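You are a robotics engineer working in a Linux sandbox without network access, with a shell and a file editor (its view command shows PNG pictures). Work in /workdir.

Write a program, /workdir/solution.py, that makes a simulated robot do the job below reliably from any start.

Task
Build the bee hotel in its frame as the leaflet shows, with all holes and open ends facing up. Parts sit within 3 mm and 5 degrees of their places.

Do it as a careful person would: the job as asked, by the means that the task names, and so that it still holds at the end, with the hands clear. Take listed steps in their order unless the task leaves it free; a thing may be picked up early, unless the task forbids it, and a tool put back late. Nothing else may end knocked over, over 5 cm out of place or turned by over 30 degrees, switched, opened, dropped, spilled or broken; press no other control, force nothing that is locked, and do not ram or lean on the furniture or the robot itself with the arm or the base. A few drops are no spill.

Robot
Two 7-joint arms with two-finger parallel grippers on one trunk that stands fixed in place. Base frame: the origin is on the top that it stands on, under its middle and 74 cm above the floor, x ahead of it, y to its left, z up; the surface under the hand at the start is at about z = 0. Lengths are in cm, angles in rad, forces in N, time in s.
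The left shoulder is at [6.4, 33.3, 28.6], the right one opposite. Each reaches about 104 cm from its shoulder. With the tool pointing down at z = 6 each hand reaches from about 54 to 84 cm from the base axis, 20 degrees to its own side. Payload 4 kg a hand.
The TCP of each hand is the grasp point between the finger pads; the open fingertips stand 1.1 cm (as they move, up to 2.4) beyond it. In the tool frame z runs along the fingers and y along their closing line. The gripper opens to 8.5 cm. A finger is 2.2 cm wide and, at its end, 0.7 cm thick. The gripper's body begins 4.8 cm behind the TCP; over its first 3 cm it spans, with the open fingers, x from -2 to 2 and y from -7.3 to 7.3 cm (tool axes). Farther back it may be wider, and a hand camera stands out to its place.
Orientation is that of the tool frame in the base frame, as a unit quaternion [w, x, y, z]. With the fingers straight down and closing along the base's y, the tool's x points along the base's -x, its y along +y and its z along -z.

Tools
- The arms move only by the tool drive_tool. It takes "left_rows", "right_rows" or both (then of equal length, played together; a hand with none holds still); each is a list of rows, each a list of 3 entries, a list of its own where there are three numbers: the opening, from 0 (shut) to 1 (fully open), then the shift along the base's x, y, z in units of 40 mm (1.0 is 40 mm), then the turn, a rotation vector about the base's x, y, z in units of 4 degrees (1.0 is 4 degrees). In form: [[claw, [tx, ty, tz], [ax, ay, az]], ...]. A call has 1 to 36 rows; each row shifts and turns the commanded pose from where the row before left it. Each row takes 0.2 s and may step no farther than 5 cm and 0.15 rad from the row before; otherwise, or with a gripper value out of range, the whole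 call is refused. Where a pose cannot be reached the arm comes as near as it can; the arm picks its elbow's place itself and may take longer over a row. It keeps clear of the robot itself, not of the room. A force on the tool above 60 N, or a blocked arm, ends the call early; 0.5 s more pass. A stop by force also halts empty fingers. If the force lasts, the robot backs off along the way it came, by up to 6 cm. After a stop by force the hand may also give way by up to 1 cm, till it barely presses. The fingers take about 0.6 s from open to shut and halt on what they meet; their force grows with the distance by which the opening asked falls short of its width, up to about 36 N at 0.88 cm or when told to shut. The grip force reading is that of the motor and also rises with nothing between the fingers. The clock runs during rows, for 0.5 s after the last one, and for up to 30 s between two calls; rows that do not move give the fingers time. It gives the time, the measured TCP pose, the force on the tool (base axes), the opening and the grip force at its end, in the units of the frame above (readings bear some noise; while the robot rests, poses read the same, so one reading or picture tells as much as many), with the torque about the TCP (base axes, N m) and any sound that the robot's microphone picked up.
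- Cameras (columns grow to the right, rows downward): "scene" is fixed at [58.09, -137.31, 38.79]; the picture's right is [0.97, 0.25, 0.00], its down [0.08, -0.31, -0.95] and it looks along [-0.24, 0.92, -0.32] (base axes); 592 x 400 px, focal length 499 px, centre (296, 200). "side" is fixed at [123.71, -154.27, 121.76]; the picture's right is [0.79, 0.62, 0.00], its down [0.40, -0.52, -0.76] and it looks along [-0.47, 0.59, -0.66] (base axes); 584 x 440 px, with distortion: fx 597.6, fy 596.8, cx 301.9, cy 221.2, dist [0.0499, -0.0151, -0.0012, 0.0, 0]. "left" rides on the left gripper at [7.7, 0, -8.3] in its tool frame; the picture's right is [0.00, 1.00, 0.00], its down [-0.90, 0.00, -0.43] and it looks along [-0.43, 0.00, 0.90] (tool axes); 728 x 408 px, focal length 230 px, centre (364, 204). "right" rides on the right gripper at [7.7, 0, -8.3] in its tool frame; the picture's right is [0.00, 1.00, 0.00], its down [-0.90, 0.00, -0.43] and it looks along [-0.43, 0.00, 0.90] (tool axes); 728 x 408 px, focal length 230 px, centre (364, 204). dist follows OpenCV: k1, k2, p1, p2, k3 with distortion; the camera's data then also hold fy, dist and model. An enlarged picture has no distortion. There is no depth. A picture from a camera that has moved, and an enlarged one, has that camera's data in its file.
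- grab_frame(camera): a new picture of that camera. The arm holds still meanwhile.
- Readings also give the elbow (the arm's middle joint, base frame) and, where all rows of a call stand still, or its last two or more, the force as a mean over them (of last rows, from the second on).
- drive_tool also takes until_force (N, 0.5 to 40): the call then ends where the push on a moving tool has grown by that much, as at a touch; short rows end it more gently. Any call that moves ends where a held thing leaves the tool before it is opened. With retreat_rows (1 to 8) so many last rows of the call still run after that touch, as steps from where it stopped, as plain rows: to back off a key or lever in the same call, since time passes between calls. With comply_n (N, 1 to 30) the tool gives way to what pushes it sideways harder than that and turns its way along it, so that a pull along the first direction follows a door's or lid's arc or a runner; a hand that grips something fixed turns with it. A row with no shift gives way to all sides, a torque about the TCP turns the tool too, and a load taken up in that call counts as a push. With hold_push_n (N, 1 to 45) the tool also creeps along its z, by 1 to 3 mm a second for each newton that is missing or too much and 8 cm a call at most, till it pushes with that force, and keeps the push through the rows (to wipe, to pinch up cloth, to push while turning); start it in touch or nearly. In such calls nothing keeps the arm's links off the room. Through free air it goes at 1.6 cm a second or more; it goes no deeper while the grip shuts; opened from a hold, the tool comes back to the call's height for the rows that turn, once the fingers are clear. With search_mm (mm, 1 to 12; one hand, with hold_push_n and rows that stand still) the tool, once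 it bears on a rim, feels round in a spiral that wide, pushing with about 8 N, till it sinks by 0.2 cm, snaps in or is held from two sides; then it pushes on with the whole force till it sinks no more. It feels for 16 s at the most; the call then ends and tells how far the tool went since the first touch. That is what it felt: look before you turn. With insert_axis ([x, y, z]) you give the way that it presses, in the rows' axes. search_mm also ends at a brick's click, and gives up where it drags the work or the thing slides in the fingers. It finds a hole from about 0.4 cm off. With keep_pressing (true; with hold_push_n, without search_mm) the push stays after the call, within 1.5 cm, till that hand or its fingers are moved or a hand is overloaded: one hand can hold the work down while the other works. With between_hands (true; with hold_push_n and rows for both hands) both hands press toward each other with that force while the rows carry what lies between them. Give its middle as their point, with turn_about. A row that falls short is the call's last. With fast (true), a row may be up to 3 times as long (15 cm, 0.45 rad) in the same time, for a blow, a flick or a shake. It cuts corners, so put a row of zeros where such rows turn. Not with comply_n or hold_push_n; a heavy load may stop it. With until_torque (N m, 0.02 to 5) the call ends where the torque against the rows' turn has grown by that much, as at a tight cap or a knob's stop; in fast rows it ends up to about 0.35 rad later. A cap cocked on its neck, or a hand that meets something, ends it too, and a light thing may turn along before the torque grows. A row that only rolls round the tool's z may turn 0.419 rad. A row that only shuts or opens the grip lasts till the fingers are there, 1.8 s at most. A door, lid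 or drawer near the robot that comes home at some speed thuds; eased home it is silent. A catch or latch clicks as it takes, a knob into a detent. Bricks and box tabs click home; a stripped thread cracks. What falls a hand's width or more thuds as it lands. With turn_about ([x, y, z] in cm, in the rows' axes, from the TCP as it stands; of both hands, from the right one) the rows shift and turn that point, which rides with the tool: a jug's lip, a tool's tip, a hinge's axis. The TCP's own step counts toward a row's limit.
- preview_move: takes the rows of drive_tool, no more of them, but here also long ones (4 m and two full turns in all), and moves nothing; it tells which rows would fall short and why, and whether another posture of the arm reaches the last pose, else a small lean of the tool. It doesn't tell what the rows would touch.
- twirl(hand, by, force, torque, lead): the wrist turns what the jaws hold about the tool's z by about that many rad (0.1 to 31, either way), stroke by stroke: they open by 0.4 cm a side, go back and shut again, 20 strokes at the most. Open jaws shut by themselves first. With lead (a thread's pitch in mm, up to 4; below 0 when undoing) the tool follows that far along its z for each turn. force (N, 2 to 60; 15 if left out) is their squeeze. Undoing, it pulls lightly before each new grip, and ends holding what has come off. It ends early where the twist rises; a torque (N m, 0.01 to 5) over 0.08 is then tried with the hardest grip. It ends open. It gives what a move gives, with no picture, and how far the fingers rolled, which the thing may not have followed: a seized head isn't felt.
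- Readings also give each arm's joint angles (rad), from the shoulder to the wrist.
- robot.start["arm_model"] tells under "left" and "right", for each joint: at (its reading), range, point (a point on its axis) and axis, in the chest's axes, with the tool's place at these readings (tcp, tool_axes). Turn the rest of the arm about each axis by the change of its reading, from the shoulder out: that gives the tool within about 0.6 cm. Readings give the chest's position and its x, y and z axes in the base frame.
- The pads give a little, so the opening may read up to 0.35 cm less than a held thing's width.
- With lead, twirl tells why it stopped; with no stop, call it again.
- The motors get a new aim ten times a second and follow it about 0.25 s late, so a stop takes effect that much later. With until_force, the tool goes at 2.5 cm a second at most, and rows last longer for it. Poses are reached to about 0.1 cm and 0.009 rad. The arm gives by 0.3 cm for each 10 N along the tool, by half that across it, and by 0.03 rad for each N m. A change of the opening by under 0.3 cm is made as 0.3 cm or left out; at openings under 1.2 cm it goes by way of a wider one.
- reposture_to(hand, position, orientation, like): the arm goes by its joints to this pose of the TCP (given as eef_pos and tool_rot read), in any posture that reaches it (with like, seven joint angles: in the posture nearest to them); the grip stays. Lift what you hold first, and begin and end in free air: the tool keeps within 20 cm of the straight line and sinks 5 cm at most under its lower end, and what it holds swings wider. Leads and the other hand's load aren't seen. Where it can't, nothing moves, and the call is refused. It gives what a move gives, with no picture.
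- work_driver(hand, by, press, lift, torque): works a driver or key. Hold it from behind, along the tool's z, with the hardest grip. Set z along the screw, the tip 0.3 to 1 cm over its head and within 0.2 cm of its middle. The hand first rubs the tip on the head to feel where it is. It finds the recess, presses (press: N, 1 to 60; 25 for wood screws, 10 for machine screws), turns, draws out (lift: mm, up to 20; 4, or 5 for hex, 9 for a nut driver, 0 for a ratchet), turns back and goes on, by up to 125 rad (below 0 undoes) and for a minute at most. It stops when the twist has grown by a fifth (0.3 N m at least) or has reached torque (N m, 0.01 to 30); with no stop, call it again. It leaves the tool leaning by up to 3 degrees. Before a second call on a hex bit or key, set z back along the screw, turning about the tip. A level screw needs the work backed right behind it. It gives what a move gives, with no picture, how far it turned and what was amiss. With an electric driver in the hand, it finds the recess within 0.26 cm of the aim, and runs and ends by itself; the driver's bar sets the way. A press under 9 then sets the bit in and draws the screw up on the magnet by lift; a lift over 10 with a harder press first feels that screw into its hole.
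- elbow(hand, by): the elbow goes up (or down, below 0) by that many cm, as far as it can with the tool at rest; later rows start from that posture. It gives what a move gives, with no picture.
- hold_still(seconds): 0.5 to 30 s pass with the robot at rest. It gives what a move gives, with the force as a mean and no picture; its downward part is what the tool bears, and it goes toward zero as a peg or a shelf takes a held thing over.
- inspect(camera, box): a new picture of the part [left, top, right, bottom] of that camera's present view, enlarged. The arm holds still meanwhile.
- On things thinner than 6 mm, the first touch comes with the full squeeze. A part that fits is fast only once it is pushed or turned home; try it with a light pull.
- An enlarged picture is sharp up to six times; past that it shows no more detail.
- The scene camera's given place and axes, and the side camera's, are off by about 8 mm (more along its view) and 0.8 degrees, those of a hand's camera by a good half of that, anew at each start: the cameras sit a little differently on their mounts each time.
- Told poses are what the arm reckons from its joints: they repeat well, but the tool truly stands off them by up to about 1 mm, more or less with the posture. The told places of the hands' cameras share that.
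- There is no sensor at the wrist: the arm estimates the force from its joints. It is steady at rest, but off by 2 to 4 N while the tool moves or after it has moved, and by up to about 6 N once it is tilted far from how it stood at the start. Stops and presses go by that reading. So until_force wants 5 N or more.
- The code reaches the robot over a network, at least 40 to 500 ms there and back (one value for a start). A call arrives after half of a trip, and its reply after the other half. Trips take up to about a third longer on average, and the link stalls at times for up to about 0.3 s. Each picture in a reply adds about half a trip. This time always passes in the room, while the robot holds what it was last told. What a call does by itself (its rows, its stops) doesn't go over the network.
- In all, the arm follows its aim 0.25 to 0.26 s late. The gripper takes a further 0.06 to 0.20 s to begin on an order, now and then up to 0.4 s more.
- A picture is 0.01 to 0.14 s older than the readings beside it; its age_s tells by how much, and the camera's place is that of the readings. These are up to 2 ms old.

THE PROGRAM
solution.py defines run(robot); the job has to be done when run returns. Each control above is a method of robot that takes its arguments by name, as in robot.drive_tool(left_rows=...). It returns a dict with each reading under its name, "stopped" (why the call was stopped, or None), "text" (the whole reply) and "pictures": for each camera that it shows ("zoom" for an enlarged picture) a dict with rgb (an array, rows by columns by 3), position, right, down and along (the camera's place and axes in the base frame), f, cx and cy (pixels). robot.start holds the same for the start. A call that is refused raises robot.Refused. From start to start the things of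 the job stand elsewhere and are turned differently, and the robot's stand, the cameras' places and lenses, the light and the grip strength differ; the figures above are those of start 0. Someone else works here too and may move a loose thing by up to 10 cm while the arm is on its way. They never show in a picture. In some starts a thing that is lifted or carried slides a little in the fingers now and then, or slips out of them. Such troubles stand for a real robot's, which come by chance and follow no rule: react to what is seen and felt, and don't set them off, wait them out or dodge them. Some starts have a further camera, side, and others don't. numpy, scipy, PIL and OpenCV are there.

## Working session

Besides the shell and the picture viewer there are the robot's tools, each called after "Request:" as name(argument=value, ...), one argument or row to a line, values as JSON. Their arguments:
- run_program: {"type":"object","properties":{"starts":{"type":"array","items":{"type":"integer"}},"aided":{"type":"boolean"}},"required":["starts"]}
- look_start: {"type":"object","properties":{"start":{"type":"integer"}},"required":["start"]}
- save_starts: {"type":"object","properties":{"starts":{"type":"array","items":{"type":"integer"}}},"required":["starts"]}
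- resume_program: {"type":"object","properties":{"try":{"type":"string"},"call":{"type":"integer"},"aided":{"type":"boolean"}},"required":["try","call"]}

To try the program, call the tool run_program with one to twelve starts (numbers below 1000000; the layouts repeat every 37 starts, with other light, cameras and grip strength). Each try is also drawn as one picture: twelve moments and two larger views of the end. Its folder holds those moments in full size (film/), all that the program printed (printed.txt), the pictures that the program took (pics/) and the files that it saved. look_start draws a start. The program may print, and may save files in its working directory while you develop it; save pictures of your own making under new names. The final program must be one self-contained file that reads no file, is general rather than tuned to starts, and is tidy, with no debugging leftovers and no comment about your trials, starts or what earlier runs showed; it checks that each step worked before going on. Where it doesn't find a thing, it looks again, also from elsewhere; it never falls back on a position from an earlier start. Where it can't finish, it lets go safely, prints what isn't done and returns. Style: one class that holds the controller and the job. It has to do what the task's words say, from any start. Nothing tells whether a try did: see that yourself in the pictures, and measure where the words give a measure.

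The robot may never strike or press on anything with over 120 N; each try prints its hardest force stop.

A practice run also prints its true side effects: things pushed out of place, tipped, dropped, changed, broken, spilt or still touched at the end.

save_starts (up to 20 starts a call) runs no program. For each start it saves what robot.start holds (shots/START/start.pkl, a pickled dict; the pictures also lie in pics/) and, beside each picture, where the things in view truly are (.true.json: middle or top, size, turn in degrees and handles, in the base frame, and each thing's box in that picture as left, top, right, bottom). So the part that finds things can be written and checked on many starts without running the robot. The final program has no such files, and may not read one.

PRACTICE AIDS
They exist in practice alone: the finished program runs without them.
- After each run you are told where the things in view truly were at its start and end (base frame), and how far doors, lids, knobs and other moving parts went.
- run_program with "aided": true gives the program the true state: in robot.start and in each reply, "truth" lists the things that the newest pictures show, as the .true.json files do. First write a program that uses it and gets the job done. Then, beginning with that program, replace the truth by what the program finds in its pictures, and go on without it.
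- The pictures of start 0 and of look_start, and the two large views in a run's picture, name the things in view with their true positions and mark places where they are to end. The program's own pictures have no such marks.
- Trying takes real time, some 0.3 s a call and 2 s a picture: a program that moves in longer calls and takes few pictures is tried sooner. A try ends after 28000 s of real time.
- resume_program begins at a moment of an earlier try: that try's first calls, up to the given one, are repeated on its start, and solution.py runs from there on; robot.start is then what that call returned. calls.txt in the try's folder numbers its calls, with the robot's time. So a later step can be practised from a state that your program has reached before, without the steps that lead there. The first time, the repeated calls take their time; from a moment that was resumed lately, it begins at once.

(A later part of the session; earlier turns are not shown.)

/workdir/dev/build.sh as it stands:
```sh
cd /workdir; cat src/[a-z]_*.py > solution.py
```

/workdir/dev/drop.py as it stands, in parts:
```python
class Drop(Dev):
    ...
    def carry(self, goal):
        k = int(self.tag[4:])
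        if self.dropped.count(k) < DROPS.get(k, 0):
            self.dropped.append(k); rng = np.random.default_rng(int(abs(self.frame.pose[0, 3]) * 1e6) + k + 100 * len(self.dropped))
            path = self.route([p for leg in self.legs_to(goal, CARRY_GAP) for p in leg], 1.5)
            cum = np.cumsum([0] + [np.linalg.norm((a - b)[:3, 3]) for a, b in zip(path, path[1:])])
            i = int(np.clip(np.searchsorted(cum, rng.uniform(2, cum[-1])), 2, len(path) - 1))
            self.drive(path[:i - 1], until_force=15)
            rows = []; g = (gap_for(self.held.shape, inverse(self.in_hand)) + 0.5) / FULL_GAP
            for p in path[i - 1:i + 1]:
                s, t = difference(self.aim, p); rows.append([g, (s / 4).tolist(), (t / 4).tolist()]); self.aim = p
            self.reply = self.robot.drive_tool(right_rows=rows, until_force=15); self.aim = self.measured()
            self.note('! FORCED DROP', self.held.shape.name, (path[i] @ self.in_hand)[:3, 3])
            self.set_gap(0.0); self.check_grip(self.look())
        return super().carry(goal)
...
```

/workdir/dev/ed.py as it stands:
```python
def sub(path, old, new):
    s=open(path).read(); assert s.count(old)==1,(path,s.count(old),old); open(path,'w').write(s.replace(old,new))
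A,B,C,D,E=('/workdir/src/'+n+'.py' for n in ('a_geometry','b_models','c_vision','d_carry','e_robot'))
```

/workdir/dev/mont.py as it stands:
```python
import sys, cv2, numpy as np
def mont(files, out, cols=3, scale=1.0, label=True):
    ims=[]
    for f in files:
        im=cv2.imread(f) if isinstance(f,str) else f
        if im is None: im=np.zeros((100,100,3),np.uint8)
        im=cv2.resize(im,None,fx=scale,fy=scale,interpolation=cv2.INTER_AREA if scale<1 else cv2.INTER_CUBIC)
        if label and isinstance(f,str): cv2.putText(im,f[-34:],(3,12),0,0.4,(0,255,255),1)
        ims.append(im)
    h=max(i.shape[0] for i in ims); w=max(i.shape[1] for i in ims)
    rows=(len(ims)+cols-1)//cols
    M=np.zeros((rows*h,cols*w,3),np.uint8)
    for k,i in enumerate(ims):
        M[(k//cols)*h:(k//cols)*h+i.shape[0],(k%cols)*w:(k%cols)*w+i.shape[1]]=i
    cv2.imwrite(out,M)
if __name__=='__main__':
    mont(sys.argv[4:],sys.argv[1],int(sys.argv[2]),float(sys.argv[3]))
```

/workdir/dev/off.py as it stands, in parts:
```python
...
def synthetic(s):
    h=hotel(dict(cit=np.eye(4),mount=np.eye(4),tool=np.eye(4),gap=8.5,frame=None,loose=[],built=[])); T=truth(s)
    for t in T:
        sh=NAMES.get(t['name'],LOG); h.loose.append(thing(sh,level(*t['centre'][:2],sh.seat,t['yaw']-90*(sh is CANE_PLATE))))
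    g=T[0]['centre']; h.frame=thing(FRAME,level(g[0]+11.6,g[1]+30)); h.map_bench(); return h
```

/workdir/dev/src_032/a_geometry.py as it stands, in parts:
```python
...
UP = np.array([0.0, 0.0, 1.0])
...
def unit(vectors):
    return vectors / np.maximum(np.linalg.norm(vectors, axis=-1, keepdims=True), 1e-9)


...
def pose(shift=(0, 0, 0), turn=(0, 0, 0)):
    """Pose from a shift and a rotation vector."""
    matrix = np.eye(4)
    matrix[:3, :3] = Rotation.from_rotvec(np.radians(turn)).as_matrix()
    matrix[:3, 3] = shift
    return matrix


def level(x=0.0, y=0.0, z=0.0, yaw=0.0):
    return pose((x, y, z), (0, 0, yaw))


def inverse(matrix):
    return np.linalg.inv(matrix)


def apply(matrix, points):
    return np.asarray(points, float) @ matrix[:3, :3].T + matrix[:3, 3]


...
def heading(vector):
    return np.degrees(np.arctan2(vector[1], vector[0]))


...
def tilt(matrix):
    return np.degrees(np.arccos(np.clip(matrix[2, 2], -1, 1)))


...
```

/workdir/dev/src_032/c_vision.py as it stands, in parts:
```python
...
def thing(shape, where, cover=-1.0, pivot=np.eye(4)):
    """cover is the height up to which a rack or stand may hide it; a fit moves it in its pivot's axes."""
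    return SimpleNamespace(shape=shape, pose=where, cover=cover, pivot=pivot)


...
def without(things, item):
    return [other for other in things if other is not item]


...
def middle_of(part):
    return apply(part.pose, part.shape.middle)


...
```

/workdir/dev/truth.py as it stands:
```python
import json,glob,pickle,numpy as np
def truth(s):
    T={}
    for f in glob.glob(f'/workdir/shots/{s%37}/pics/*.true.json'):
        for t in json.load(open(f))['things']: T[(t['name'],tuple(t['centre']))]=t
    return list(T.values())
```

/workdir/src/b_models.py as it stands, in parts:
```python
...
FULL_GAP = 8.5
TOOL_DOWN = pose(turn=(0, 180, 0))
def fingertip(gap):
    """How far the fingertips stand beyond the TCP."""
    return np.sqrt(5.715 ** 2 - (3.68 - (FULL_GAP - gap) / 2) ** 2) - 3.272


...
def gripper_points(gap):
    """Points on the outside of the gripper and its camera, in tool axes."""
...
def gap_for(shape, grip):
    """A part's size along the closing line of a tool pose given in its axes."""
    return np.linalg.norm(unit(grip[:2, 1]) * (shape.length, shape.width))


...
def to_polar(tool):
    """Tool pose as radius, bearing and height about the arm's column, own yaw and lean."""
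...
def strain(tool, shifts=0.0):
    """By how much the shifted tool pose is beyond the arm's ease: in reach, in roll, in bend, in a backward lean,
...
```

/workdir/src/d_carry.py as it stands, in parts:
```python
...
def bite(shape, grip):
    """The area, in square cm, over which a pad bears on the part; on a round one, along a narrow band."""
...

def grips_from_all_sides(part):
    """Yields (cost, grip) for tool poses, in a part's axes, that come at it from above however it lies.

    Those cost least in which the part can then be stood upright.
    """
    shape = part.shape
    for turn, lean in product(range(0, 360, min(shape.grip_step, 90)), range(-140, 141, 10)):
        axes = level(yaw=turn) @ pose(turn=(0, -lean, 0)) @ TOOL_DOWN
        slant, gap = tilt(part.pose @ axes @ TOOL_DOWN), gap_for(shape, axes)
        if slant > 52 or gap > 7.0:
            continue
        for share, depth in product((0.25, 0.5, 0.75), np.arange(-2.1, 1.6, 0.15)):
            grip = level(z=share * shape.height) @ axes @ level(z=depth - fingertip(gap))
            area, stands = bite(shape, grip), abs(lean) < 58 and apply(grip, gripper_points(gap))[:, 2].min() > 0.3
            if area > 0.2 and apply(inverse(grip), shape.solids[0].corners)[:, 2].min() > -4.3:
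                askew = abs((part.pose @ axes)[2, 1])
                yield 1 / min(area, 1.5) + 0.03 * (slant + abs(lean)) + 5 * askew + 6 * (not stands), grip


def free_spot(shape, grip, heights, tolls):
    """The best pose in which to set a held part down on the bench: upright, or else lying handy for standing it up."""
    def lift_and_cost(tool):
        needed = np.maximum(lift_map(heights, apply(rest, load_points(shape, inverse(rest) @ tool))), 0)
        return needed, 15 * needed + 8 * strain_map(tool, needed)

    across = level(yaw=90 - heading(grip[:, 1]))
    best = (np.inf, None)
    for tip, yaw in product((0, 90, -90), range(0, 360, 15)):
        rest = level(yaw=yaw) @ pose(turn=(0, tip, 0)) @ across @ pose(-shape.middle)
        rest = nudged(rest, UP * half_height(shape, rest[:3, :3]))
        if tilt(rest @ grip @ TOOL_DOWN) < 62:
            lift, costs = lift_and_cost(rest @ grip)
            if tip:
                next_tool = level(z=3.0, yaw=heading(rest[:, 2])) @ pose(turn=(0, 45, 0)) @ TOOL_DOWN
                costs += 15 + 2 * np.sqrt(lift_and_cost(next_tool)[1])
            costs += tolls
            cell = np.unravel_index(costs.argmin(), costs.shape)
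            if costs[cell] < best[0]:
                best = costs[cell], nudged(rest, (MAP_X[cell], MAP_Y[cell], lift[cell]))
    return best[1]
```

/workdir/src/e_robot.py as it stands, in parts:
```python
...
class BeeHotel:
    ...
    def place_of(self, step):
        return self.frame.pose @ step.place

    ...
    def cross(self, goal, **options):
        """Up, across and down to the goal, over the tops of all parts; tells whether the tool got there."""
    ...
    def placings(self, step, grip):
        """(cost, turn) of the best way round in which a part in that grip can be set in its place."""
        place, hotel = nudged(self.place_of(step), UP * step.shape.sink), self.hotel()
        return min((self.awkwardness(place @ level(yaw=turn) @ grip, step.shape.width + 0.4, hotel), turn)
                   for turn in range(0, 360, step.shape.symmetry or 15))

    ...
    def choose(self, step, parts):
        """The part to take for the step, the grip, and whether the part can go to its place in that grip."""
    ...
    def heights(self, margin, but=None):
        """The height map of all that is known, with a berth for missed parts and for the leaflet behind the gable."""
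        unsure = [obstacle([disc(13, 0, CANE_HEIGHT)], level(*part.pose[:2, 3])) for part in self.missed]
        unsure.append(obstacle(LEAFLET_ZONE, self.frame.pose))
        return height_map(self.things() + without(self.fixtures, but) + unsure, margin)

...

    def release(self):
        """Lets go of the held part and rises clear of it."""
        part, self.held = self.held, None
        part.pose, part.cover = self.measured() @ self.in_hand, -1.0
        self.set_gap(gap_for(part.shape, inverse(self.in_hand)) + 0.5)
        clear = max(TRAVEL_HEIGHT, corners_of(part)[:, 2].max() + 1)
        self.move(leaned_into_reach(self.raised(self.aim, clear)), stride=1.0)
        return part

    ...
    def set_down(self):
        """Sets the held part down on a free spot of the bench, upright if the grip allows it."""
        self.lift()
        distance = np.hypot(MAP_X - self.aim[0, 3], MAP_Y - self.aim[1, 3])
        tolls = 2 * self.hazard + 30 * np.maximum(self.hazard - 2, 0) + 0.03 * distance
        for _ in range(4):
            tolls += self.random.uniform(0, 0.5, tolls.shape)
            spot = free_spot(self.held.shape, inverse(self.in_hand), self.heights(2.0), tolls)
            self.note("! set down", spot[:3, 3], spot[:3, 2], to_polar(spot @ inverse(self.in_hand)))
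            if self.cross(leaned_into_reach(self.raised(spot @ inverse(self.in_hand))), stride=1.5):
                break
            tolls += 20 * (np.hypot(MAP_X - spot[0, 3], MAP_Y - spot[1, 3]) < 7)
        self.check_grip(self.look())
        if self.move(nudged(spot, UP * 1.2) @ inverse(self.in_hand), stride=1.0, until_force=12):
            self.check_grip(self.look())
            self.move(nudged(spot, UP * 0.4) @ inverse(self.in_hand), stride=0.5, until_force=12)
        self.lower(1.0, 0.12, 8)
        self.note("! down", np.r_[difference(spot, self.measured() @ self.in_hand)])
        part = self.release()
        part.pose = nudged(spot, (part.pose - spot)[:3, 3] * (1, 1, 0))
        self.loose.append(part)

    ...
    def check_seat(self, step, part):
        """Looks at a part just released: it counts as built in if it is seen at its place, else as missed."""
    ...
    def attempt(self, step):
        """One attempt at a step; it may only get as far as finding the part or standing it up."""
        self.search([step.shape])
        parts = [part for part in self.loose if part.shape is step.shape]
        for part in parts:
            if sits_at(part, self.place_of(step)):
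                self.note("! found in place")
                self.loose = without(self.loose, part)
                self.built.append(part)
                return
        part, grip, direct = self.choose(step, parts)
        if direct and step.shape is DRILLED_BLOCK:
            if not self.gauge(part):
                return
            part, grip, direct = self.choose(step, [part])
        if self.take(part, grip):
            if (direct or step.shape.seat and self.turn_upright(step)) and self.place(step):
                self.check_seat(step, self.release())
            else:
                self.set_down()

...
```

```bash
cd /workdir/dev && cp -r ../src src_033 && python - <<'E'
from ed import *
sub(B,'''    return np.linalg.norm(unit(grip[:2, 1]) * (shape.length, shape.width))
''','''    return (shape.length, shape.width, shape.height)[np.abs(grip[:3, 1]).argmax()]


def edgewise(grip):
    """Whether the fingers close on a part's top and foot."""
    return abs(grip[2, 1]) > 0.7
''')
s=open(D).read()
a=s.index('def grips_from_all_sides'); b=s.index('def free_spot')
s=s[:a]+'''def clears_palm(shape, grip):
    x, _, z = apply(inverse(grip), shape.edges[:, :3]).T
    return np.all(z > np.interp(np.abs(x), (2.5, 4.5), (-4.3, -6.5)))


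def grips_from_all_sides(part):
    """Yields (cost, grip) for tool poses, in a part's axes, that come at it from above however it lies.

    Those cost least after which the fewest further grips are needed to bring the part upright.
    """
    shape, long = part.shape, part.shape.length > FULL_GAP
    rolls, offsets = ((0, 90, -90), (0, -0.3, 0.3)) if long else ([0], [0])
    for roll, turn, lean in product(rolls, range(0, 360, min(shape.grip_step, 90)), range(-140, 141, 10)):
        axes = pose(turn=(roll, 0, 0)) @ level(yaw=turn) @ pose(turn=(0, -lean, 0)) @ TOOL_DOWN
        slant, gap = tilt(part.pose @ axes @ TOOL_DOWN), gap_for(shape, axes)
        if slant > 52 or gap > 7.0:
            continue
        cost = 0.03 * (slant + abs(lean)) + 5 * abs((part.pose @ axes)[2, 1])
        for offset, share, depth in product(offsets, [0.5] if roll else (0.25, 0.5, 0.75), np.arange(-2.1, 1.6, 0.15)):
            grip = level(offset * shape.length, 0, share * shape.height) @ axes @ level(z=depth - fingertip(gap))
            area = bite(shape, grip)
            if area > 0.2 and clears_palm(shape, grip):
                stands = abs(lean) < 58 and apply(grip, gripper_points(gap))[:, 2].min() > 0.3
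                regrips = 1 + (abs(grip[0, 2]) < 0.55) if roll else not stands
                yield cost + 1 / min(area, 1.5) + 4 * abs(offset) + 6 * regrips, grip


'''+s[b:]
open(D,'w').write(s)
sub(D,'''    """The best pose in which to set a held part down on the bench: upright, or else lying handy for standing it up."""
''','''    """The best pose in which to set a held part down on the bench: upright, or else handy for standing it up.

    A board held edgewise is stood on one end, where its faces can be gripped.
    """
''')
sub(D,'''    across = level(yaw=90 - heading(grip[:, 1]))
''','''    across = pose(turn=(np.copysign(90, -grip[1, 2]), 0, 0) if edgewise(grip) else UP * (90 - heading(grip[:, 1])))
''')
sub(D,'''            if tip:
                next_tool = level(z=3.0, yaw=heading(rest[:, 2])) @ pose(turn=(0, 45, 0)) @ TOOL_DOWN
                costs += 15 + 2 * np.sqrt(lift_and_cost(next_tool)[1])
''','''            if tip or edgewise(grip):
                next_tool = level(z=3.0, yaw=heading(rest[:, 2 if tip else 0])) @ pose(turn=(0, 45, 0)) @ TOOL_DOWN
                costs += (15 if tip else 45) + 2 * np.sqrt(lift_and_cost(next_tool)[1])
''')
sub(E,'''    def release(self):
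        """Lets go of the held part and rises clear of it."""''','''    def release(self, play):
        """Opens the fingers by that much and rises clear of the part."""''')
sub(E,"inverse(self.in_hand)) + 0.5)","inverse(self.in_hand)) + play)")
sub(E,"part = self.release()","part = self.release(1.5)")
sub(E,"self.check_seat(step, self.release())","self.check_seat(step, self.release(0.5))")
E
sh build.sh; cat > t53.py <<'E'
from off import *
def lying(sh,m,z,ramp=0):
    z=unit(np.array(z,float)); x=unit(np.cross(UP,z)); T=np.eye(4); T[:3,:3]=np.c_[x,np.cross(z,x),z]; T[:3,3]=m
    return T@level(yaw=ramp)@pose(-sh.middle)
cases=[(1,1,(41.92,-69.28,3.1),(-.99,-.1,0),0),(4,1,(40.05,-69.94,3.1),(-1,0,0),0),(7,1,(43.2,-49,7.84),(-1,.04,0),0),(0,1,(37,-70.3,3.1),(-1,0,0),0),(0,0,(47,-64,0.5),(0,1,0),0),(2,0,(47,-49,0.5),(1,0,0),0),(2,0,(33,-49,7.7),(1,1,0),0)]
for s,k,m,z,ramp in cases:
    h=synthetic(s)
    for st in h.steps[:k]:
        p=[p for p in h.loose if p.shape is st.shape][0]; h.loose=without(h.loose,p); h.built.append(thing(st.shape,h.place_of(st)))
    st=h.steps[k]; p=[p for p in h.loose if p.shape is st.shape][0]; p.pose=lying(p.shape,m,z,ramp); print('case',s,k,m)
    for it in range(4):
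        t0=time.time()
        try: _,grip,direct=h.choose(st,[p])
        except RuntimeError as e: print('  ',e,time.time()-t0); break
        print('   grip gap',gap_for(p.shape,grip),'bite %.2f'%bite(p.shape,grip),to_polar(p.pose@grip).round(0),grip[:3,3].round(1),'%.0fs'%(time.time()-t0),'place',h.placings(st,grip))
        if h.placings(st,grip)[0]<np.inf: break
        h.loose=without(h.loose,p)
        spot=free_spot(p.shape,grip,h.heights(2.0),2*h.hazard+30*np.maximum(h.hazard-2,0)); p.pose=spot; h.loose.append(p)
        print('   spot',middle_of(p).round(1),spot[:3,2].round(1),to_polar(spot@grip).round(0),'strain %.1f'%strain(spot@grip))
E
python t53.py
```

```text
case 1 1 (41.92, -69.28, 3.1)
   grip gap 6.0 bite 2.17 [ 50. -45.   4. 140. -25. -31.] [-0.8  1.   3. ] 0s place (inf, 0)
   spot [ 52.  -33.    8.7] [0.9 0.5 0. ] [ 46.   1.  10. 299. -44. -24.] strain 0.0
   grip gap 1.0 bite 4.97 [ 49.   2.  12.  28. -19.  35.] [-3.5  0.   5.9] 1s place (np.float64(1.2085863059137898), 0)
case 4 1 (40.05, -69.94, 3.1)
   grip gap 6.0 bite 1.53 [ 49. -46.   4. 136. -28. -29.] [-1.1  1.3  3. ] 0s place (inf, 0)
   spot [ 27.  -63.    8.7] [ 0.9 -0.5  0. ] [ 36. -53.  10. 293. -46. -20.] strain 0.0
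   grip gap 1.0 bite 5.50 [ 39. -53.  12. 203. -16.  37.] [-3.1  0.   5.6] 1s place (np.float64(1.00482729102308), 180)
case 7 1 (43.2, -49, 7.84)
   grip gap 6.0 bite 1.06 [ 40. -22.   9. 289. -38. -13.] [-1.3  1.6  3. ] 0s place (inf, 0)
   spot [ 42.  -29.    8.7] [ 0.9 -0.5  0. ] [ 37.   8.  10.  52. -39.  31.] strain 0.0
   grip gap 1.0 bite 1.74 [ 40.   3.  12. 327.  22.  34.] [-3.  0.  7.] 1s place (np.float64(0.8573856582807813), 0)
case 0 1 (37, -70.3, 3.1)
   grip gap 6.0 bite 1.53 [ 48. -49.   4. 139. -26. -30.] [-1.1  1.3  3. ] 0s place (inf, 0)
   spot [ 50.  -28.    8.7] [ 0.7 -0.7  0. ] [ 45.   8.  10. 217. -30.  40.] strain 0.0
   grip gap 1.0 bite 4.97 [ 46.   4.  12. 311.  30.  26.] [-3.5  0.   5.9] 1s place (np.float64(1.2085863059137898), 0)
case 0 0 (47, -64, 0.5)
   the grooved shelf can't be gripped as it lies 1.3713366985321045
case 2 0 (47, -49, 0.5)
   the grooved shelf can't be gripped as it lies 2.029663562774658
case 2 0 (33, -49, 7.7)
   grip gap 6.0 bite 1.53 [ 32. -31.   9. 166.  10.  39.] [-1.1  1.3  3. ] 0s place (inf, 0)
   spot [ 47.  -62.    8.7] [1. 0. 0.] [ 49. -34.  10. 124. -41. -28.] strain 0.0
   grip gap 1.0 bite 5.90 [ 52. -34.  10.  34. -22.  33.] [-1.   0.   5.3] 1s place (np.float64(6.708356957596818), 0)
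```

```bash
cd /workdir/dev && python - <<'E'
s=open('drop.py').read()
s=s.replace("rng.uniform(2, cum[-1])","rng.uniform(max(2, cum[np.argmax([(p @ self.in_hand)[2, 3] > LOW for p in path])]), cum[-1])")
open('drop.py','w').write(s)
E
sh build.sh; (cat drop.py; echo; echo "KEEP = (0, 1); DROPS = {0: 2, 1: 2}; LOW = 6") >> ../solution.py; cd ..; python -c "import solution"
```

```text
(no output)
```

Request:
run_program(
  starts=[222,224,228,232,235,238],
  aided=true,
)

```text
start 222: the program crashed; ended at 327 s after 191 calls; force stops 0; side effects: wj bees plain shelf is still touched; picture: runs/037_start222/film.png
truly, at the start (base frame, cm): grooved shelf board middle [41.5, -79.0, 3.6], turned 90.0 degrees; plain shelf board middle [36.5, -79.0, 3.6], turned 90.0 degrees; divider board middle [46.5, -83.7, 3.6], turned 90.0 degrees; drilled block middle [17.6, -18.2, 3.7], turned 24.0 degrees; roof board middle [31.5, -79.0, 5.0], turned 90.0 degrees; divider board middle [46.5, -74.3, 3.6], turned 90.0 degrees; drilled block middle [18.5, -42.2, 3.7], turned -82.0 degrees; roof board middle [26.5, -79.0, 5.0], turned 90.0 degrees; lacewing block middle [49.1, -19.5, 3.7], turned -154.0 degrees; cane plate middle [55.7, -80.1, 1.7], turned 87.0 degrees; thick bamboo cane middle [42.3, -29.8, 4.5], turned -79.0 degrees; thin bamboo cane middle [29.0, -29.5, 4.5], turned 90.0 degrees; thin bamboo cane middle [35.0, -23.7, 4.5], turned 90.0 degrees; thick bamboo cane middle [24.3, -19.0, 4.5], turned -38.0 degrees; thick bamboo cane middle [58.9, -10.6, 4.5], turned 53.0 degrees; thin bamboo cane middle [29.0, -17.9, 4.5], turned 90.0 degrees
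truly, at the end (base frame, cm): grooved shelf board middle [46.3, -49.3, 4.2], turned 90.0 degrees; plain shelf board middle [37.7, -49.1, 14.4], turned -90.0 degrees; divider board middle [46.5, -83.7, 3.6], turned 90.0 degrees; drilled block middle [17.6, -18.2, 3.7], turned 24.0 degrees; roof board middle [31.5, -79.0, 5.0], turned 90.0 degrees; divider board middle [46.5, -74.3, 3.6], turned 90.0 degrees; drilled block middle [18.5, -42.2, 3.7], turned -82.0 degrees; roof board middle [26.5, -79.0, 5.0], turned 90.0 degrees; lacewing block middle [49.1, -19.5, 3.7], turned -154.0 degrees; cane plate middle [55.7, -80.1, 1.7], turned 87.0 degrees; thick bamboo cane middle [42.3, -29.8, 4.5], turned -79.0 degrees; thin bamboo cane middle [29.0, -29.5, 4.5], turned 90.0 degrees; thin bamboo cane middle [35.0, -23.7, 4.5], turned 90.0 degrees; thick bamboo cane middle [24.3, -19.0, 4.5], turned -38.0 degrees; thick bamboo cane middle [58.9, -10.6, 4.5], turned 53.0 degrees; thin bamboo cane middle [29.0, -17.9, 4.5], turned 90.0 degrees
the plain shelf slipped out of the fingers; looking for it
Traceback (most recent call last):
  File "solution.py", line 1967, in run
    try: h.build()
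         ~~~~~~~^^
  File "solution.py", line 1891, in build
    self.carry_out(step)
    ~~~~~~~~~~~~~~^^^^^^
  File "solution.py", line 1958, in carry_out
    try: super().carry_out(step)
         ~~~~~~~~~~~~~~~~~^^^^^^
  File "solution.py", line 1859, in carry_out
    self.attempt(step)
    ~~~~~~~~~~~~^^^^^^
  File "solution.py", line 1850, in attempt
    if (direct or step.shape.seat and self.turn_upright(step)) and self.place(step):
                                                                   ~~~~~~~~~~^^^^^^
  File "solution.py", line 1804, in place
    if not self.carry(self.place_of(step) @ step.approach @ turn):
           ~~~~~~~~~~^^^^^^^^^^^^^^^^^^^^^^^^^^^^^^^^^^^^^^^^^^^^
  File "solution.py", line 1947, in carry
    i = int(np.clip(np.searchsorted(cum, rng.uniform(max(2, cum[np.argmax([(p @ self.in_hand)[2, 3] > LOW for p in path])]), cum[-1])), 2, len(path) - 1))
                                         ~~~~~~~~~~~^^^^^^^^^^^^^^^^^^^^^^^^^^^^^^^^^^^^^^^^^^^^^^^^^^^^^^^^^^^^^^^^^^^^^^^^^^^^^^^^^
  File "numpy/random/_generator.pyx", line 1098, in numpy.random._generator.Generator.uniform
  File "numpy/random/_common.pyx", line 635, in numpy.random._common.cont
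  File "numpy/random/_common.pyx", line 433, in numpy.random._common.check_constraint
ValueError: high - low < 0

start 224: the program crashed; ended at 188 s after 101 calls; force stops 0; side effects: wj bees plain shelf is still touched; picture: runs/037_start224/film.png
truly, at the start (base frame, cm): grooved shelf board middle [31.5, -79.0, 3.6], turned 90.0 degrees; plain shelf board middle [26.5, -79.0, 3.6], turned 90.0 degrees; divider board middle [36.5, -83.7, 3.6], turned 90.0 degrees; drilled block middle [15.4, -2.6, 3.7], turned -135.0 degrees; roof board middle [21.5, -79.0, 5.0], turned 90.0 degrees; divider board middle [36.5, -74.3, 3.6], turned 90.0 degrees; drilled block middle [35.6, -30.2, 3.7], turned -88.0 degrees; roof board middle [16.5, -79.0, 5.0], turned 90.0 degrees; lacewing block middle [35.7, -22.4, 3.7], turned -126.0 degrees; cane plate middle [45.6, -74.3, 1.7], turned -94.0 degrees; thick bamboo cane middle [15.0, -11.9, 4.5], turned 11.0 degrees; thin bamboo cane middle [19.0, -29.5, 4.5], turned 90.0 degrees; thin bamboo cane middle [25.0, -23.7, 4.5], turned 90.0 degrees; thick bamboo cane middle [31.8, -8.3, 4.5], turned -127.0 degrees; thick bamboo cane middle [46.8, -26.4, 4.5], turned 171.0 degrees; thin bamboo cane middle [19.0, -17.9, 4.5], turned 90.0 degrees
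truly, at the end (base frame, cm): grooved shelf board middle [36.4, -48.9, 4.2], turned 90.0 degrees; plain shelf board middle [27.8, -48.7, 14.4], turned 90.0 degrees; divider board middle [36.5, -83.7, 3.6], turned 90.0 degrees; drilled block middle [15.4, -2.6, 3.7], turned -135.0 degrees; roof board middle [21.5, -79.0, 5.0], turned 90.0 degrees; divider board middle [36.5, -74.3, 3.6], turned 90.0 degrees; drilled block middle [35.6, -30.2, 3.7], turned -88.0 degrees; roof board middle [16.5, -79.0, 5.0], turned 90.0 degrees; lacewing block middle [35.7, -22.4, 3.7], turned -126.0 degrees; cane plate middle [45.6, -74.3, 1.7], turned -94.0 degrees; thick bamboo cane middle [15.0, -11.9, 4.5], turned 11.0 degrees; thin bamboo cane middle [19.0, -29.5, 4.5], turned 90.0 degrees; thin bamboo cane middle [25.0, -23.7, 4.5], turned 90.0 degrees; thick bamboo cane middle [31.8, -8.3, 4.5], turned -127.0 degrees; thick bamboo cane middle [46.8, -26.4, 4.5], turned 171.0 degrees; thin bamboo cane middle [19.0, -17.9, 4.5], turned 90.0 degrees
the plain shelf slipped out of the fingers; looking for it
Traceback (most recent call last):
  File "solution.py", line 1967, in run
    try: h.build()
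         ~~~~~~~^^
  File "solution.py", line 1891, in build
    self.carry_out(step)
    ~~~~~~~~~~~~~~^^^^^^
  File "solution.py", line 1958, in carry_out
    try: super().carry_out(step)
         ~~~~~~~~~~~~~~~~~^^^^^^
  File "solution.py", line 1859, in carry_out
    self.attempt(step)
    ~~~~~~~~~~~~^^^^^^
  File "solution.py", line 1850, in attempt
    if (direct or step.shape.seat and self.turn_upright(step)) and self.place(step):
                                                                   ~~~~~~~~~~^^^^^^
  File "solution.py", line 1804, in place
    if not self.carry(self.place_of(step) @ step.approach @ turn):
           ~~~~~~~~~~^^^^^^^^^^^^^^^^^^^^^^^^^^^^^^^^^^^^^^^^^^^^
  File "solution.py", line 1947, in carry
    i = int(np.clip(np.searchsorted(cum, rng.uniform(max(2, cum[np.argmax([(p @ self.in_hand)[2, 3] > LOW for p in path])]), cum[-1])), 2, len(path) - 1))
                                         ~~~~~~~~~~~^^^^^^^^^^^^^^^^^^^^^^^^^^^^^^^^^^^^^^^^^^^^^^^^^^^^^^^^^^^^^^^^^^^^^^^^^^^^^^^^^
  File "numpy/random/_generator.pyx", line 1098, in numpy.random._generator.Generator.uniform
  File "numpy/random/_common.pyx", line 635, in numpy.random._common.cont
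  File "numpy/random/_common.pyx", line 433, in numpy.random._common.check_constraint
ValueError: high - low < 0

start 228: the program crashed; ended at 707 s after 351 calls; force stops 0; side effects: wj bees grooved shelf is still touched; picture: runs/037_start228/film.png
truly, at the start (base frame, cm): grooved shelf board middle [36.5, -84.0, 3.6], turned 90.0 degrees; plain shelf board middle [31.5, -84.0, 3.6], turned 90.0 degrees; divider board middle [41.5, -88.7, 3.6], turned 90.0 degrees; drilled block middle [17.6, -33.2, 3.7], turned 79.0 degrees; roof board middle [26.5, -84.0, 5.0], turned 90.0 degrees; divider board middle [41.5, -79.3, 3.6], turned 90.0 degrees; drilled block middle [34.6, -6.6, 3.7], turned -67.0 degrees; roof board middle [21.5, -84.0, 5.0], turned 90.0 degrees; lacewing block middle [11.7, -21.1, 3.7], turned -120.0 degrees; cane plate middle [51.5, -77.6, 1.7], turned 99.0 degrees; thick bamboo cane middle [15.4, -42.4, 4.5], turned -160.0 degrees; thin bamboo cane middle [24.0, -34.5, 4.5], turned 90.0 degrees; thin bamboo cane middle [30.0, -28.7, 4.5], turned 90.0 degrees; thick bamboo cane middle [34.0, -33.9, 4.5], turned -135.0 degrees; thick bamboo cane middle [40.0, -25.8, 4.5], turned -64.0 degrees; thin bamboo cane middle [24.0, -22.9, 4.5], turned 90.0 degrees
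truly, at the end (base frame, cm): grooved shelf board middle [41.4, -54.0, 14.5], turned 90.0 degrees; plain shelf board middle [31.5, -84.0, 3.6], turned 90.0 degrees; divider board middle [41.5, -88.7, 3.6], turned 90.0 degrees; drilled block middle [17.6, -33.2, 3.7], turned 79.0 degrees; roof board middle [26.5, -84.0, 5.0], turned 90.0 degrees; divider board middle [41.5, -79.3, 3.6], turned 90.0 degrees; drilled block middle [34.6, -6.6, 3.7], turned -67.0 degrees; roof board middle [21.5, -84.0, 5.0], turned 90.0 degrees; lacewing block middle [11.7, -21.1, 3.7], turned -120.0 degrees; cane plate middle [51.5, -77.6, 1.7], turned 99.0 degrees; thick bamboo cane middle [15.4, -42.4, 4.5], turned -160.0 degrees; thin bamboo cane middle [24.0, -34.5, 4.5], turned 90.0 degrees; thin bamboo cane middle [30.0, -28.7, 4.5], turned 90.0 degrees; thick bamboo cane middle [34.3, -35.9, 1.2], turned 160.0 degrees; thick bamboo cane middle [49.8, -20.2, 1.2], turned 165.0 degrees; thin bamboo cane middle [24.0, -22.9, 4.5], turned 90.0 degrees
Traceback (most recent call last):
  File "solution.py", line 1967, in run
    try: h.build()
         ~~~~~~~^^
  File "solution.py", line 1891, in build
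    self.carry_out(step)
    ~~~~~~~~~~~~~~^^^^^^
  File "solution.py", line 1958, in carry_out
    try: super().carry_out(step)
         ~~~~~~~~~~~~~~~~~^^^^^^
  File "solution.py", line 1859, in carry_out
    self.attempt(step)
    ~~~~~~~~~~~~^^^^^^
  File "solution.py", line 1850, in attempt
    if (direct or step.shape.seat and self.turn_upright(step)) and self.place(step):
                                                                   ~~~~~~~~~~^^^^^^
  File "solution.py", line 1804, in place
    if not self.carry(self.place_of(step) @ step.approach @ turn):
           ~~~~~~~~~~^^^^^^^^^^^^^^^^^^^^^^^^^^^^^^^^^^^^^^^^^^^^
  File "solution.py", line 1947, in carry
    i = int(np.clip(np.searchsorted(cum, rng.uniform(max(2, cum[np.argmax([(p @ self.in_hand)[2, 3] > LOW for p in path])]), cum[-1])), 2, len(path) - 1))
                                         ~~~~~~~~~~~^^^^^^^^^^^^^^^^^^^^^^^^^^^^^^^^^^^^^^^^^^^^^^^^^^^^^^^^^^^^^^^^^^^^^^^^^^^^^^^^^
  File "numpy/random/_generator.pyx", line 1098, in numpy.random._generator.Generator.uniform
  File "numpy/random/_common.pyx", line 635, in numpy.random._common.cont
  File "numpy/random/_common.pyx", line 433, in numpy.random._common.check_constraint
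ValueError: high - low < 0

start 232: the program crashed; ended at 1313 s after 422 calls; force stops 0; side effects: wj bees grooved shelf on the floor; wj bees plain shelf is still touched; picture: runs/037_start232/film.png
truly, at the start (base frame, cm): grooved shelf board middle [41.5, -84.0, 3.6], turned 90.0 degrees; plain shelf board middle [36.5, -84.0, 3.6], turned 90.0 degrees; divider board middle [46.5, -88.7, 3.6], turned 90.0 degrees; drilled block middle [15.3, -42.4, 3.7], turned 48.0 degrees; roof board middle [31.5, -84.0, 5.0], turned 90.0 degrees; divider board middle [46.5, -79.3, 3.6], turned 90.0 degrees; drilled block middle [30.7, -11.5, 3.7], turned 19.0 degrees; roof board middle [26.5, -84.0, 5.0], turned 90.0 degrees; lacewing block middle [48.0, -12.1, 3.7], turned 169.0 degrees; cane plate middle [55.6, -78.3, 1.7], turned 97.0 degrees; thick bamboo cane middle [55.8, -34.4, 4.5], turned 96.0 degrees; thin bamboo cane middle [29.0, -34.5, 4.5], turned 90.0 degrees; thin bamboo cane middle [35.0, -28.7, 4.5], turned 90.0 degrees; thick bamboo cane middle [35.1, -38.3, 4.5], turned 20.0 degrees; thick bamboo cane middle [56.4, -47.1, 4.5], turned 11.0 degrees; thin bamboo cane middle [29.0, -22.9, 4.5], turned 90.0 degrees
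truly, at the end (base frame, cm): grooved shelf board middle [79.3, -58.5, -73.5], turned 170.0 degrees; plain shelf board middle [37.6, -53.7, 14.4], turned 90.0 degrees; divider board middle [46.5, -88.7, 3.6], turned 90.0 degrees; drilled block middle [15.3, -42.4, 3.7], turned 48.0 degrees; roof board middle [31.5, -84.0, 5.0], turned 90.0 degrees; divider board middle [46.5, -79.3, 3.6], turned 90.0 degrees; drilled block middle [30.7, -11.5, 3.7], turned 19.0 degrees; roof board middle [26.5, -84.0, 5.0], turned 90.0 degrees; lacewing block middle [48.0, -12.1, 3.7], turned 169.0 degrees; cane plate middle [55.6, -78.3, 1.7], turned 97.0 degrees; thick bamboo cane middle [55.8, -34.4, 4.5], turned 96.0 degrees; thin bamboo cane middle [29.0, -34.5, 4.5], turned 90.0 degrees; thin bamboo cane middle [35.0, -28.7, 4.5], turned 90.0 degrees; thick bamboo cane middle [35.1, -38.3, 4.5], turned 20.0 degrees; thick bamboo cane middle [60.4, -42.7, 1.2], turned 148.0 degrees; thin bamboo cane middle [29.0, -22.9, 4.5], turned 90.0 degrees
the grooved shelf slipped out of the fingers; looking for it
skip 0 the grooved shelf was not found
the plain shelf slipped out of the fingers; looking for it
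Traceback (most recent call last):
  File "solution.py", line 1967, in run
    try: h.build()
         ~~~~~~~^^
  File "solution.py", line 1891, in build
    self.carry_out(step)
    ~~~~~~~~~~~~~~^^^^^^
  File "solution.py", line 1958, in carry_out
    try: super().carry_out(step)
         ~~~~~~~~~~~~~~~~~^^^^^^
  File "solution.py", line 1859, in carry_out
    self.attempt(step)
    ~~~~~~~~~~~~^^^^^^
  File "solution.py", line 1850, in attempt
    if (direct or step.shape.seat and self.turn_upright(step)) and self.place(step):
                                                                   ~~~~~~~~~~^^^^^^
  File "solution.py", line 1804, in place
    if not self.carry(self.place_of(step) @ step.approach @ turn):
           ~~~~~~~~~~^^^^^^^^^^^^^^^^^^^^^^^^^^^^^^^^^^^^^^^^^^^^
  File "solution.py", line 1947, in carry
    i = int(np.clip(np.searchsorted(cum, rng.uniform(max(2, cum[np.argmax([(p @ self.in_hand)[2, 3] > LOW for p in path])]), cum[-1])), 2, len(path) - 1))
                                         ~~~~~~~~~~~^^^^^^^^^^^^^^^^^^^^^^^^^^^^^^^^^^^^^^^^^^^^^^^^^^^^^^^^^^^^^^^^^^^^^^^^^^^^^^^^^
  File "numpy/random/_generator.pyx", line 1098, in numpy.random._generator.Generator.uniform
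  File "numpy/random/_common.pyx", line 635, in numpy.random._common.cont
  File "numpy/random/_common.pyx", line 433, in numpy.random._common.check_constraint
ValueError: high - low < 0

start 235: the program ran to its end; ended at 1314 s after 437 calls; force stops 0; side effects: wj bees grooved shelf on the floor; picture: runs/037_start235/film.png
truly, at the start (base frame, cm): grooved shelf board middle [41.5, -79.0, 3.6], turned 90.0 degrees; plain shelf board middle [36.5, -79.0, 3.6], turned 90.0 degrees; divider board middle [46.5, -83.7, 3.6], turned 90.0 degrees; drilled block middle [23.3, -26.4, 3.7], turned 81.0 degrees; roof board middle [31.5, -79.0, 5.0], turned 90.0 degrees; divider board middle [46.5, -74.3, 3.6], turned 90.0 degrees; drilled block middle [56.0, -24.3, 3.7], turned -13.0 degrees; roof board middle [26.5, -79.0, 5.0], turned 90.0 degrees; lacewing block middle [56.8, -9.3, 3.7], turned -56.0 degrees; cane plate middle [55.7, -81.7, 1.7], turned 99.0 degrees; thick bamboo cane middle [48.0, -26.7, 4.5], turned 32.0 degrees; thin bamboo cane middle [29.0, -29.5, 4.5], turned 90.0 degrees; thin bamboo cane middle [35.0, -23.7, 4.5], turned 90.0 degrees; thick bamboo cane middle [14.6, -23.4, 4.5], turned 177.0 degrees; thick bamboo cane middle [42.2, -28.9, 4.5], turned 51.0 degrees; thin bamboo cane middle [29.0, -17.9, 4.5], turned 90.0 degrees
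truly, at the end (base frame, cm): grooved shelf board middle [46.2, -34.1, -73.5], turned -50.0 degrees; plain shelf board middle [37.7, -48.9, 4.2], turned 90.0 degrees; divider board middle [46.5, -83.7, 3.6], turned 90.0 degrees; drilled block middle [23.3, -26.4, 3.7], turned 81.0 degrees; roof board middle [31.5, -79.0, 5.0], turned 90.0 degrees; divider board middle [46.5, -74.3, 3.6], turned 90.0 degrees; drilled block middle [56.0, -24.3, 3.7], turned -13.0 degrees; roof board middle [26.5, -79.0, 5.0], turned 90.0 degrees; lacewing block middle [56.8, -9.3, 3.7], turned -56.0 degrees; cane plate middle [55.7, -81.7, 1.7], turned 99.0 degrees; thick bamboo cane middle [48.0, -26.7, 4.5], turned 32.0 degrees; thin bamboo cane middle [29.0, -29.5, 4.5], turned 90.0 degrees; thin bamboo cane middle [35.0, -23.7, 4.5], turned 90.0 degrees; thick bamboo cane middle [14.6, -23.4, 4.5], turned 177.0 degrees; thick bamboo cane middle [42.2, -28.9, 4.5], turned 51.0 degrees; thin bamboo cane middle [29.0, -17.9, 4.5], turned 90.0 degrees
the grooved shelf slipped out of the fingers; looking for it
the grooved shelf slipped out of the fingers; looking for it
skip 0 the grooved shelf was not found
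The bee hotel is built.

start 238: the program ran to its end; ended at 358 s after 143 calls; force stops 0; side effects: none; picture: runs/037_start238/film.png
truly, at the start (base frame, cm): grooved shelf board middle [36.5, -74.0, 3.6], turned 90.0 degrees; plain shelf board middle [31.5, -74.0, 3.6], turned 90.0 degrees; divider board middle [41.5, -78.7, 3.6], turned 90.0 degrees; drilled block middle [6.3, -20.4, 3.7], turned 16.0 degrees; roof board middle [26.5, -74.0, 5.0], turned 90.0 degrees; divider board middle [41.5, -69.3, 3.6], turned 90.0 degrees; drilled block middle [39.5, 0.0, 3.7], turned 121.0 degrees; roof board middle [21.5, -74.0, 5.0], turned 90.0 degrees; lacewing block middle [43.3, -16.8, 3.7], turned -104.0 degrees; cane plate middle [51.8, -69.3, 1.7], turned 96.0 degrees; thick bamboo cane middle [42.1, -26.5, 4.5], turned 54.0 degrees; thin bamboo cane middle [24.0, -24.5, 4.5], turned 90.0 degrees; thin bamboo cane middle [30.0, -18.7, 4.5], turned 90.0 degrees; thick bamboo cane middle [15.5, -49.6, 4.5], turned 87.0 degrees; thick bamboo cane middle [51.5, -16.6, 4.5], turned 137.0 degrees; thin bamboo cane middle [24.0, -12.9, 4.5], turned 90.0 degrees
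truly, at the end (base frame, cm): grooved shelf board middle [41.3, -44.0, 4.2], turned 90.0 degrees; plain shelf board middle [55.4, -61.0, 1.3], turned 0.0 degrees; divider board middle [41.5, -78.7, 3.6], turned 90.0 degrees; drilled block middle [6.3, -20.4, 3.7], turned 16.0 degrees; roof board middle [26.5, -74.0, 5.0], turned 90.0 degrees; divider board middle [41.5, -69.3, 3.6], turned 90.0 degrees; drilled block middle [39.5, 0.0, 3.7], turned 121.0 degrees; roof board middle [21.5, -74.0, 5.0], turned 90.0 degrees; lacewing block middle [43.3, -16.8, 3.7], turned -104.0 degrees; cane plate middle [51.8, -69.3, 1.7], turned 96.0 degrees; thick bamboo cane middle [42.1, -26.5, 4.5], turned 54.0 degrees; thin bamboo cane middle [24.0, -24.5, 4.5], turned 90.0 degrees; thin bamboo cane middle [30.0, -18.7, 4.5], turned 90.0 degrees; thick bamboo cane middle [15.5, -49.6, 4.5], turned 87.0 degrees; thick bamboo cane middle [51.5, -16.6, 4.5], turned 137.0 degrees; thin bamboo cane middle [24.0, -12.9, 4.5], turned 90.0 degrees
the plain shelf slipped out of the fingers; looking for it
skip 1 the plain shelf can't be gripped as it lies
The bee hotel is built.
```

```bash
cd /workdir/dev && for s in 222 228 232 235; do echo "#### $s"; grep -E "^== step|^!|lost in|locate|FAILED|check|gap|seen|STOP" ../runs/037_start$s/notes.txt | grep -v unwind | sed 's/  */ /g; s/ shelf//' | cut -c1-120 | head -$( [ $s = 228 ] && echo 50 || echo 24); done
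```

```text
#### 222
== step 0 t 41.50 #12
 seen grooved [ 0. 0.15 -0.04] (0.99,137) #13
 seen grooved [-0.01 -0.05 0.04] (0.93,107) #14
 gap 1.01 #14
! FORCED DROP grooved [ 43. -56. 8.45] #14
! carry stopped stopped in row 13 (right hand): the force on the tool changed by as much as was asked; the commanded pos
 check [-0.12 0. -0.02 -0.09 -0.09 0.11] (1.00,210) #61
== step 1 t 260.20 #61
 seen plain [ 0.02 0.07 -0.08] (1.00,106) #62
 seen plain [ 0.01 -0.02 -0.06] (0.97,94) #63
 gap 1.01 #63
! FORCED DROP plain [ 36.54 -67.09 8.41] #63
 lost in path of 2 foot [ 36.59 -67.13 8.43] #63
 locate plain [ 36.96 -70.24 5.46] [ 0.1 -0.21 0.97] 0.94 #67
! rescue plain 1.71 [ 36.65 -69.61 2.55] [ 49.5 -50.55 10.03 319.9 3.04 13.19] #67
 seen plain [-0.02 0.06 0.3 ] (0.93,183) #68
 seen plain [-0.04 -0. -0.23] (0.91,162) #69
 gap 1.01 #69
#### 228
== step 0 t 41.50 #12
 seen grooved [-0. 0.14 -0.12] (0.95,137) #13
 seen grooved [ 0.01 -0.12 0.01] (0.96,107) #14
 gap 1.01 #14
! FORCED DROP grooved [ 36.52 -62.07 8.45] #14
! set down [ 45. -35. 0.] [0. 0. 1.] [ 38.52 -2.62 3.92 152.59 -2.53 -6.11] #72
! down [-0.04 0.04 0.07 0.28 0.31 -0.12] #76
 seen grooved [ 0.19 -0.32 0.51] (0.50,259) #77
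 locate grooved [ 51.64 -35.04 0.58] [ 0.5 0.87 -0. ] 0.74 #81
! rescue grooved 10.10 [ 50.16 -37.65 0.59] [ 46.87 -3.29 2.15 333.54 17.73 35.95] #81
 seen grooved [-0.01 -0.05 0.08] (1.00,109) #82
 seen grooved [0.03 0.03 0.04] (1.00,93) #83
 gap 5.99 #83
! set down [ 47.5 -29.4 8.7] [-0.5 -0.87 0. ] [ 41.31 0.24 10.03 149.98 24.64 42.99] #87
! down [ 0.03 -0.08 0.09 -0.02 0.32 -0.26] #91
! rescue grooved 3.44 [ 47.53 -29.48 8.7 ] [ 39.04 -1.16 11.62 241.16 43.8 -24.12] #91
 locate grooved [ 39.81 -26.06 2.07] [0.69 0.52 0.5 ] 0.76 #96
 locate grooved [ 39.87 -26.03 2.11] [0.7 0.51 0.51] 0.77 #100
! rescue grooved 20.91 [ 37.79 -27.56 0.6 ] [ 36.46 2.95 3.76 306.34 26.18 -18.62] #100
! rescue grooved 21.32 [ 37.79 -27.56 0.6 ] [ 36.46 2.95 3.76 126.34 26.18 -18.62] #101
 seen grooved [ 0.04 0.01 -0.09] (0.84,213) #102
 seen grooved [-0.01 0.03 0.06] (0.84,117) #103
 gap 5.99 #103
! set down [ 39.1 -21.22 0.45] [ 0.97 -0.26 0. ] [34.84 9.04 2.7 65.85 8.2 -3.88] #107
! down [ 0.02 -0.01 0.05 -0.12 -0.13 -0.26] #111
! rescue grooved 11.10 [ 39.12 -21.23 0.45] [ 38.48 18.88 2.25 236.12 -33.21 22.3 ] #111
 seen grooved [-0.12 0.02 -0.43] (1.00,105) #112
 seen grooved [ 0.01 -0.17 0.05] (0.98,157) #113
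 gap 5.99 #113
! set down [ 45.6 -25.5 8.7] [-0.87 0.5 0. ] [ 39.26 15.66 10.44 44.52 -35.29 35.64] #117
! down [ 0.04 0.03 0.02 -0.03 -0. -0.09] #121
! rescue grooved 3.46 [ 45.64 -25.47 8.7 ] [ 37.2 15.08 9.79 134.92 -35.4 -35.31] #121
 locate grooved [ 42.57 -34.61 1.24] [-0.79 0.61 -0.06] 0.74 #126
 locate grooved [ 42.51 -34.64 1.35] [-0.79 0.61 -0.06] 0.77 #130
! rescue grooved 13.53 [ 44.87 -36.48 1.53] [ 36.53 -2.38 2.65 234.35 -5.37 -0.38] #130
 seen grooved [-0.08 0.01 -0.22] (0.96,206) #131
 seen grooved [-0.02 -0.09 -0.14] (0.92,173) #132
 gap 5.99 #132
! set down [ 44. -25. 0.85] [-1. 0. 0.] [ 35.96 12.85 1.97 256.55 0.25 -1. ] #136
! down [ 0.07 0.01 -0.05 -0.19 0.3 -0.22] #140
! rescue grooved 9.70 [ 44.07 -24.99 0.85] [35.7 10.8 2.42 79.2 39.29 -7.5 ] #140
 seen grooved [ 0.03 -0.07 -0.29] (0.74,178) #141
 seen grooved [-0.02 0.21 0.04] (0.92,223) #142
 gap 5.99 #142
! set down [ 36.88 -28.12 8.7 ] [0.71 0.71 0. ] [ 34.64 9.68 10.19 305.33 41.5 28.82] #146
! down [ 0.08 -0.04 0.06 0.21 0.17 -0.14] #150
! rescue grooved 3.43 [ 36.96 -28.17 8.7 ] [ 35.89 14.01 9.5 30.99 -25.74 42.86] #150
! rescue grooved 3.42 [ 36.96 -28.17 8.7 ] [ 36.92 14.97 11.26 210.03 -20.02 34.63] #151
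 seen grooved [-0.11 0.04 -0.56] (0.98,156) #152
 seen grooved [-0.03 0.03 -0.59] (0.92,114) #153
#### 232
== step 0 t 38.80 #12
 seen grooved [-0.05 0.1 0.01] (0.99,137) #13
 seen grooved [ 0.01 -0.04 0.04] (0.95,97) #14
 gap 0.99 #14
! FORCED DROP grooved [ 45. -58. 8.45] #14
! short [ 0.28 -0.87 0.87] [-1.3 -0.54 -0.35] [-0.49 0.54 -0.01 1.75 0.03 0.83 -1.14] #20
! align blocked #20
! hover stopped [ 0.1 -0.46 -0.46] #22
! short [ 0.58 -0.42 1.47] [-0.88 -1.12 0.11] [-0.55 0.56 -0.04 1.72 -0.02 0.85 -1.06] #26
! align blocked #26
! hover stopped [ 0.07 -0.1 -0.67] #28
! hover stopped [ 0.01 0.03 -0.5 ] #30
! short [ 0.82 -0.12 1.46] [-0.91 -1.45 0.15] [-0.55 0.56 -0.03 1.73 -0.03 0.84 -1.03] #32
! align blocked #32
! hover stopped [ 0.11 -0.02 -0.62] #34
! hover stopped [ 0.03 -0.06 -0.61] #36
! hover stopped [ 0.01 0.02 -0.51] #38
! short [ 0.42 -0.28 1.18] [-0.8 -0.47 0.01] [-0.56 0.57 -0.04 1.72 -0.06 0.86 -0.98] #40
! align blocked #40
! hover stopped [ 0.01 0.07 -0.63] #42
! set down [ 47. -33. 0.] [0. 0. 1.] [ 41.58 -0.93 4.55 135.98 3.71 1.98] #44
 lost in path of 20 foot [ 48.01 -41.47 13.02] #44
 locate grooved [ 61.84 -56.59 9.09] [ 0.02 0.99 -0.1 ] 0.53 #48
 locate grooved [ 67.01 -68.97 10.37] [ 1. 0. -0.08] 0.50 #52
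#### 235
== step 0 t 48.80 #12
 seen grooved [0.02 0.07 0.02] (0.98,128) #13
 seen grooved [-0.01 0. -0.06] (0.95,93) #14
 gap 1.00 #14
! FORCED DROP grooved [ 41.52 -68.04 8.45] #14
 lost in path of 2 foot [ 41.47 -68.04 8.5 ] #14
 locate grooved [ 41.66 -70.04 3.69] [ 0.07 -0. 1. ] 0.88 #18
 seen grooved [ 0.05 -0.09 -0.2 ] (0.90,173) #19
 seen grooved [ 0.01 -0.02 0.13] (0.99,94) #20
 gap 1.00 #20
! FORCED DROP grooved [ 41.5 -58.14 8.45] #20
 lost in path of 36 foot [ 46.21 -49.07 7.13] #44
 locate grooved [ 43.31 -52.44 5.44] [1. 0.05 0.01] 0.82 #48
! rescue grooved 8.51 [ 40.31 -52.59 5.42] [ 42.12 -27.64 5.83 120.63 12.98 7.17] #48
 seen grooved [ 0.11 0.13 -0.73] (0.80,227) #49
 seen grooved [-0.02 0.01 -0.08] (0.93,219) #50
 gap 6.00 #50
! set down [ 52.88 -70.12 8.7 ] [0.71 0.71 0. ] [ 59.99 -35.48 8.78 170.36 -8.19 -48.61] #54
! down [ 0.06 -0.03 0.08 -0.05 -0.03 0.34] #58
! rescue grooved 3.41 [ 52.94 -70.16 8.7 ] [ 60.53 -34.22 11.14 79.22 -49.12 9.35] #58
 locate grooved [ 45.71 -64.8 0.49] [ 0.21 0.98 -0. ] 0.84 #63
 locate grooved [ 45.74 -64.81 0.48] [0.21 0.98 0.01] 0.85 #67
! rescue grooved 14.70 [ 45.12 -67.75 0.46] [ 55.62 -36.27 2.08 204.28 0.31 0.18] #67
 seen grooved [ 0.01 0.03 -0.06] (0.95,152) #68
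```

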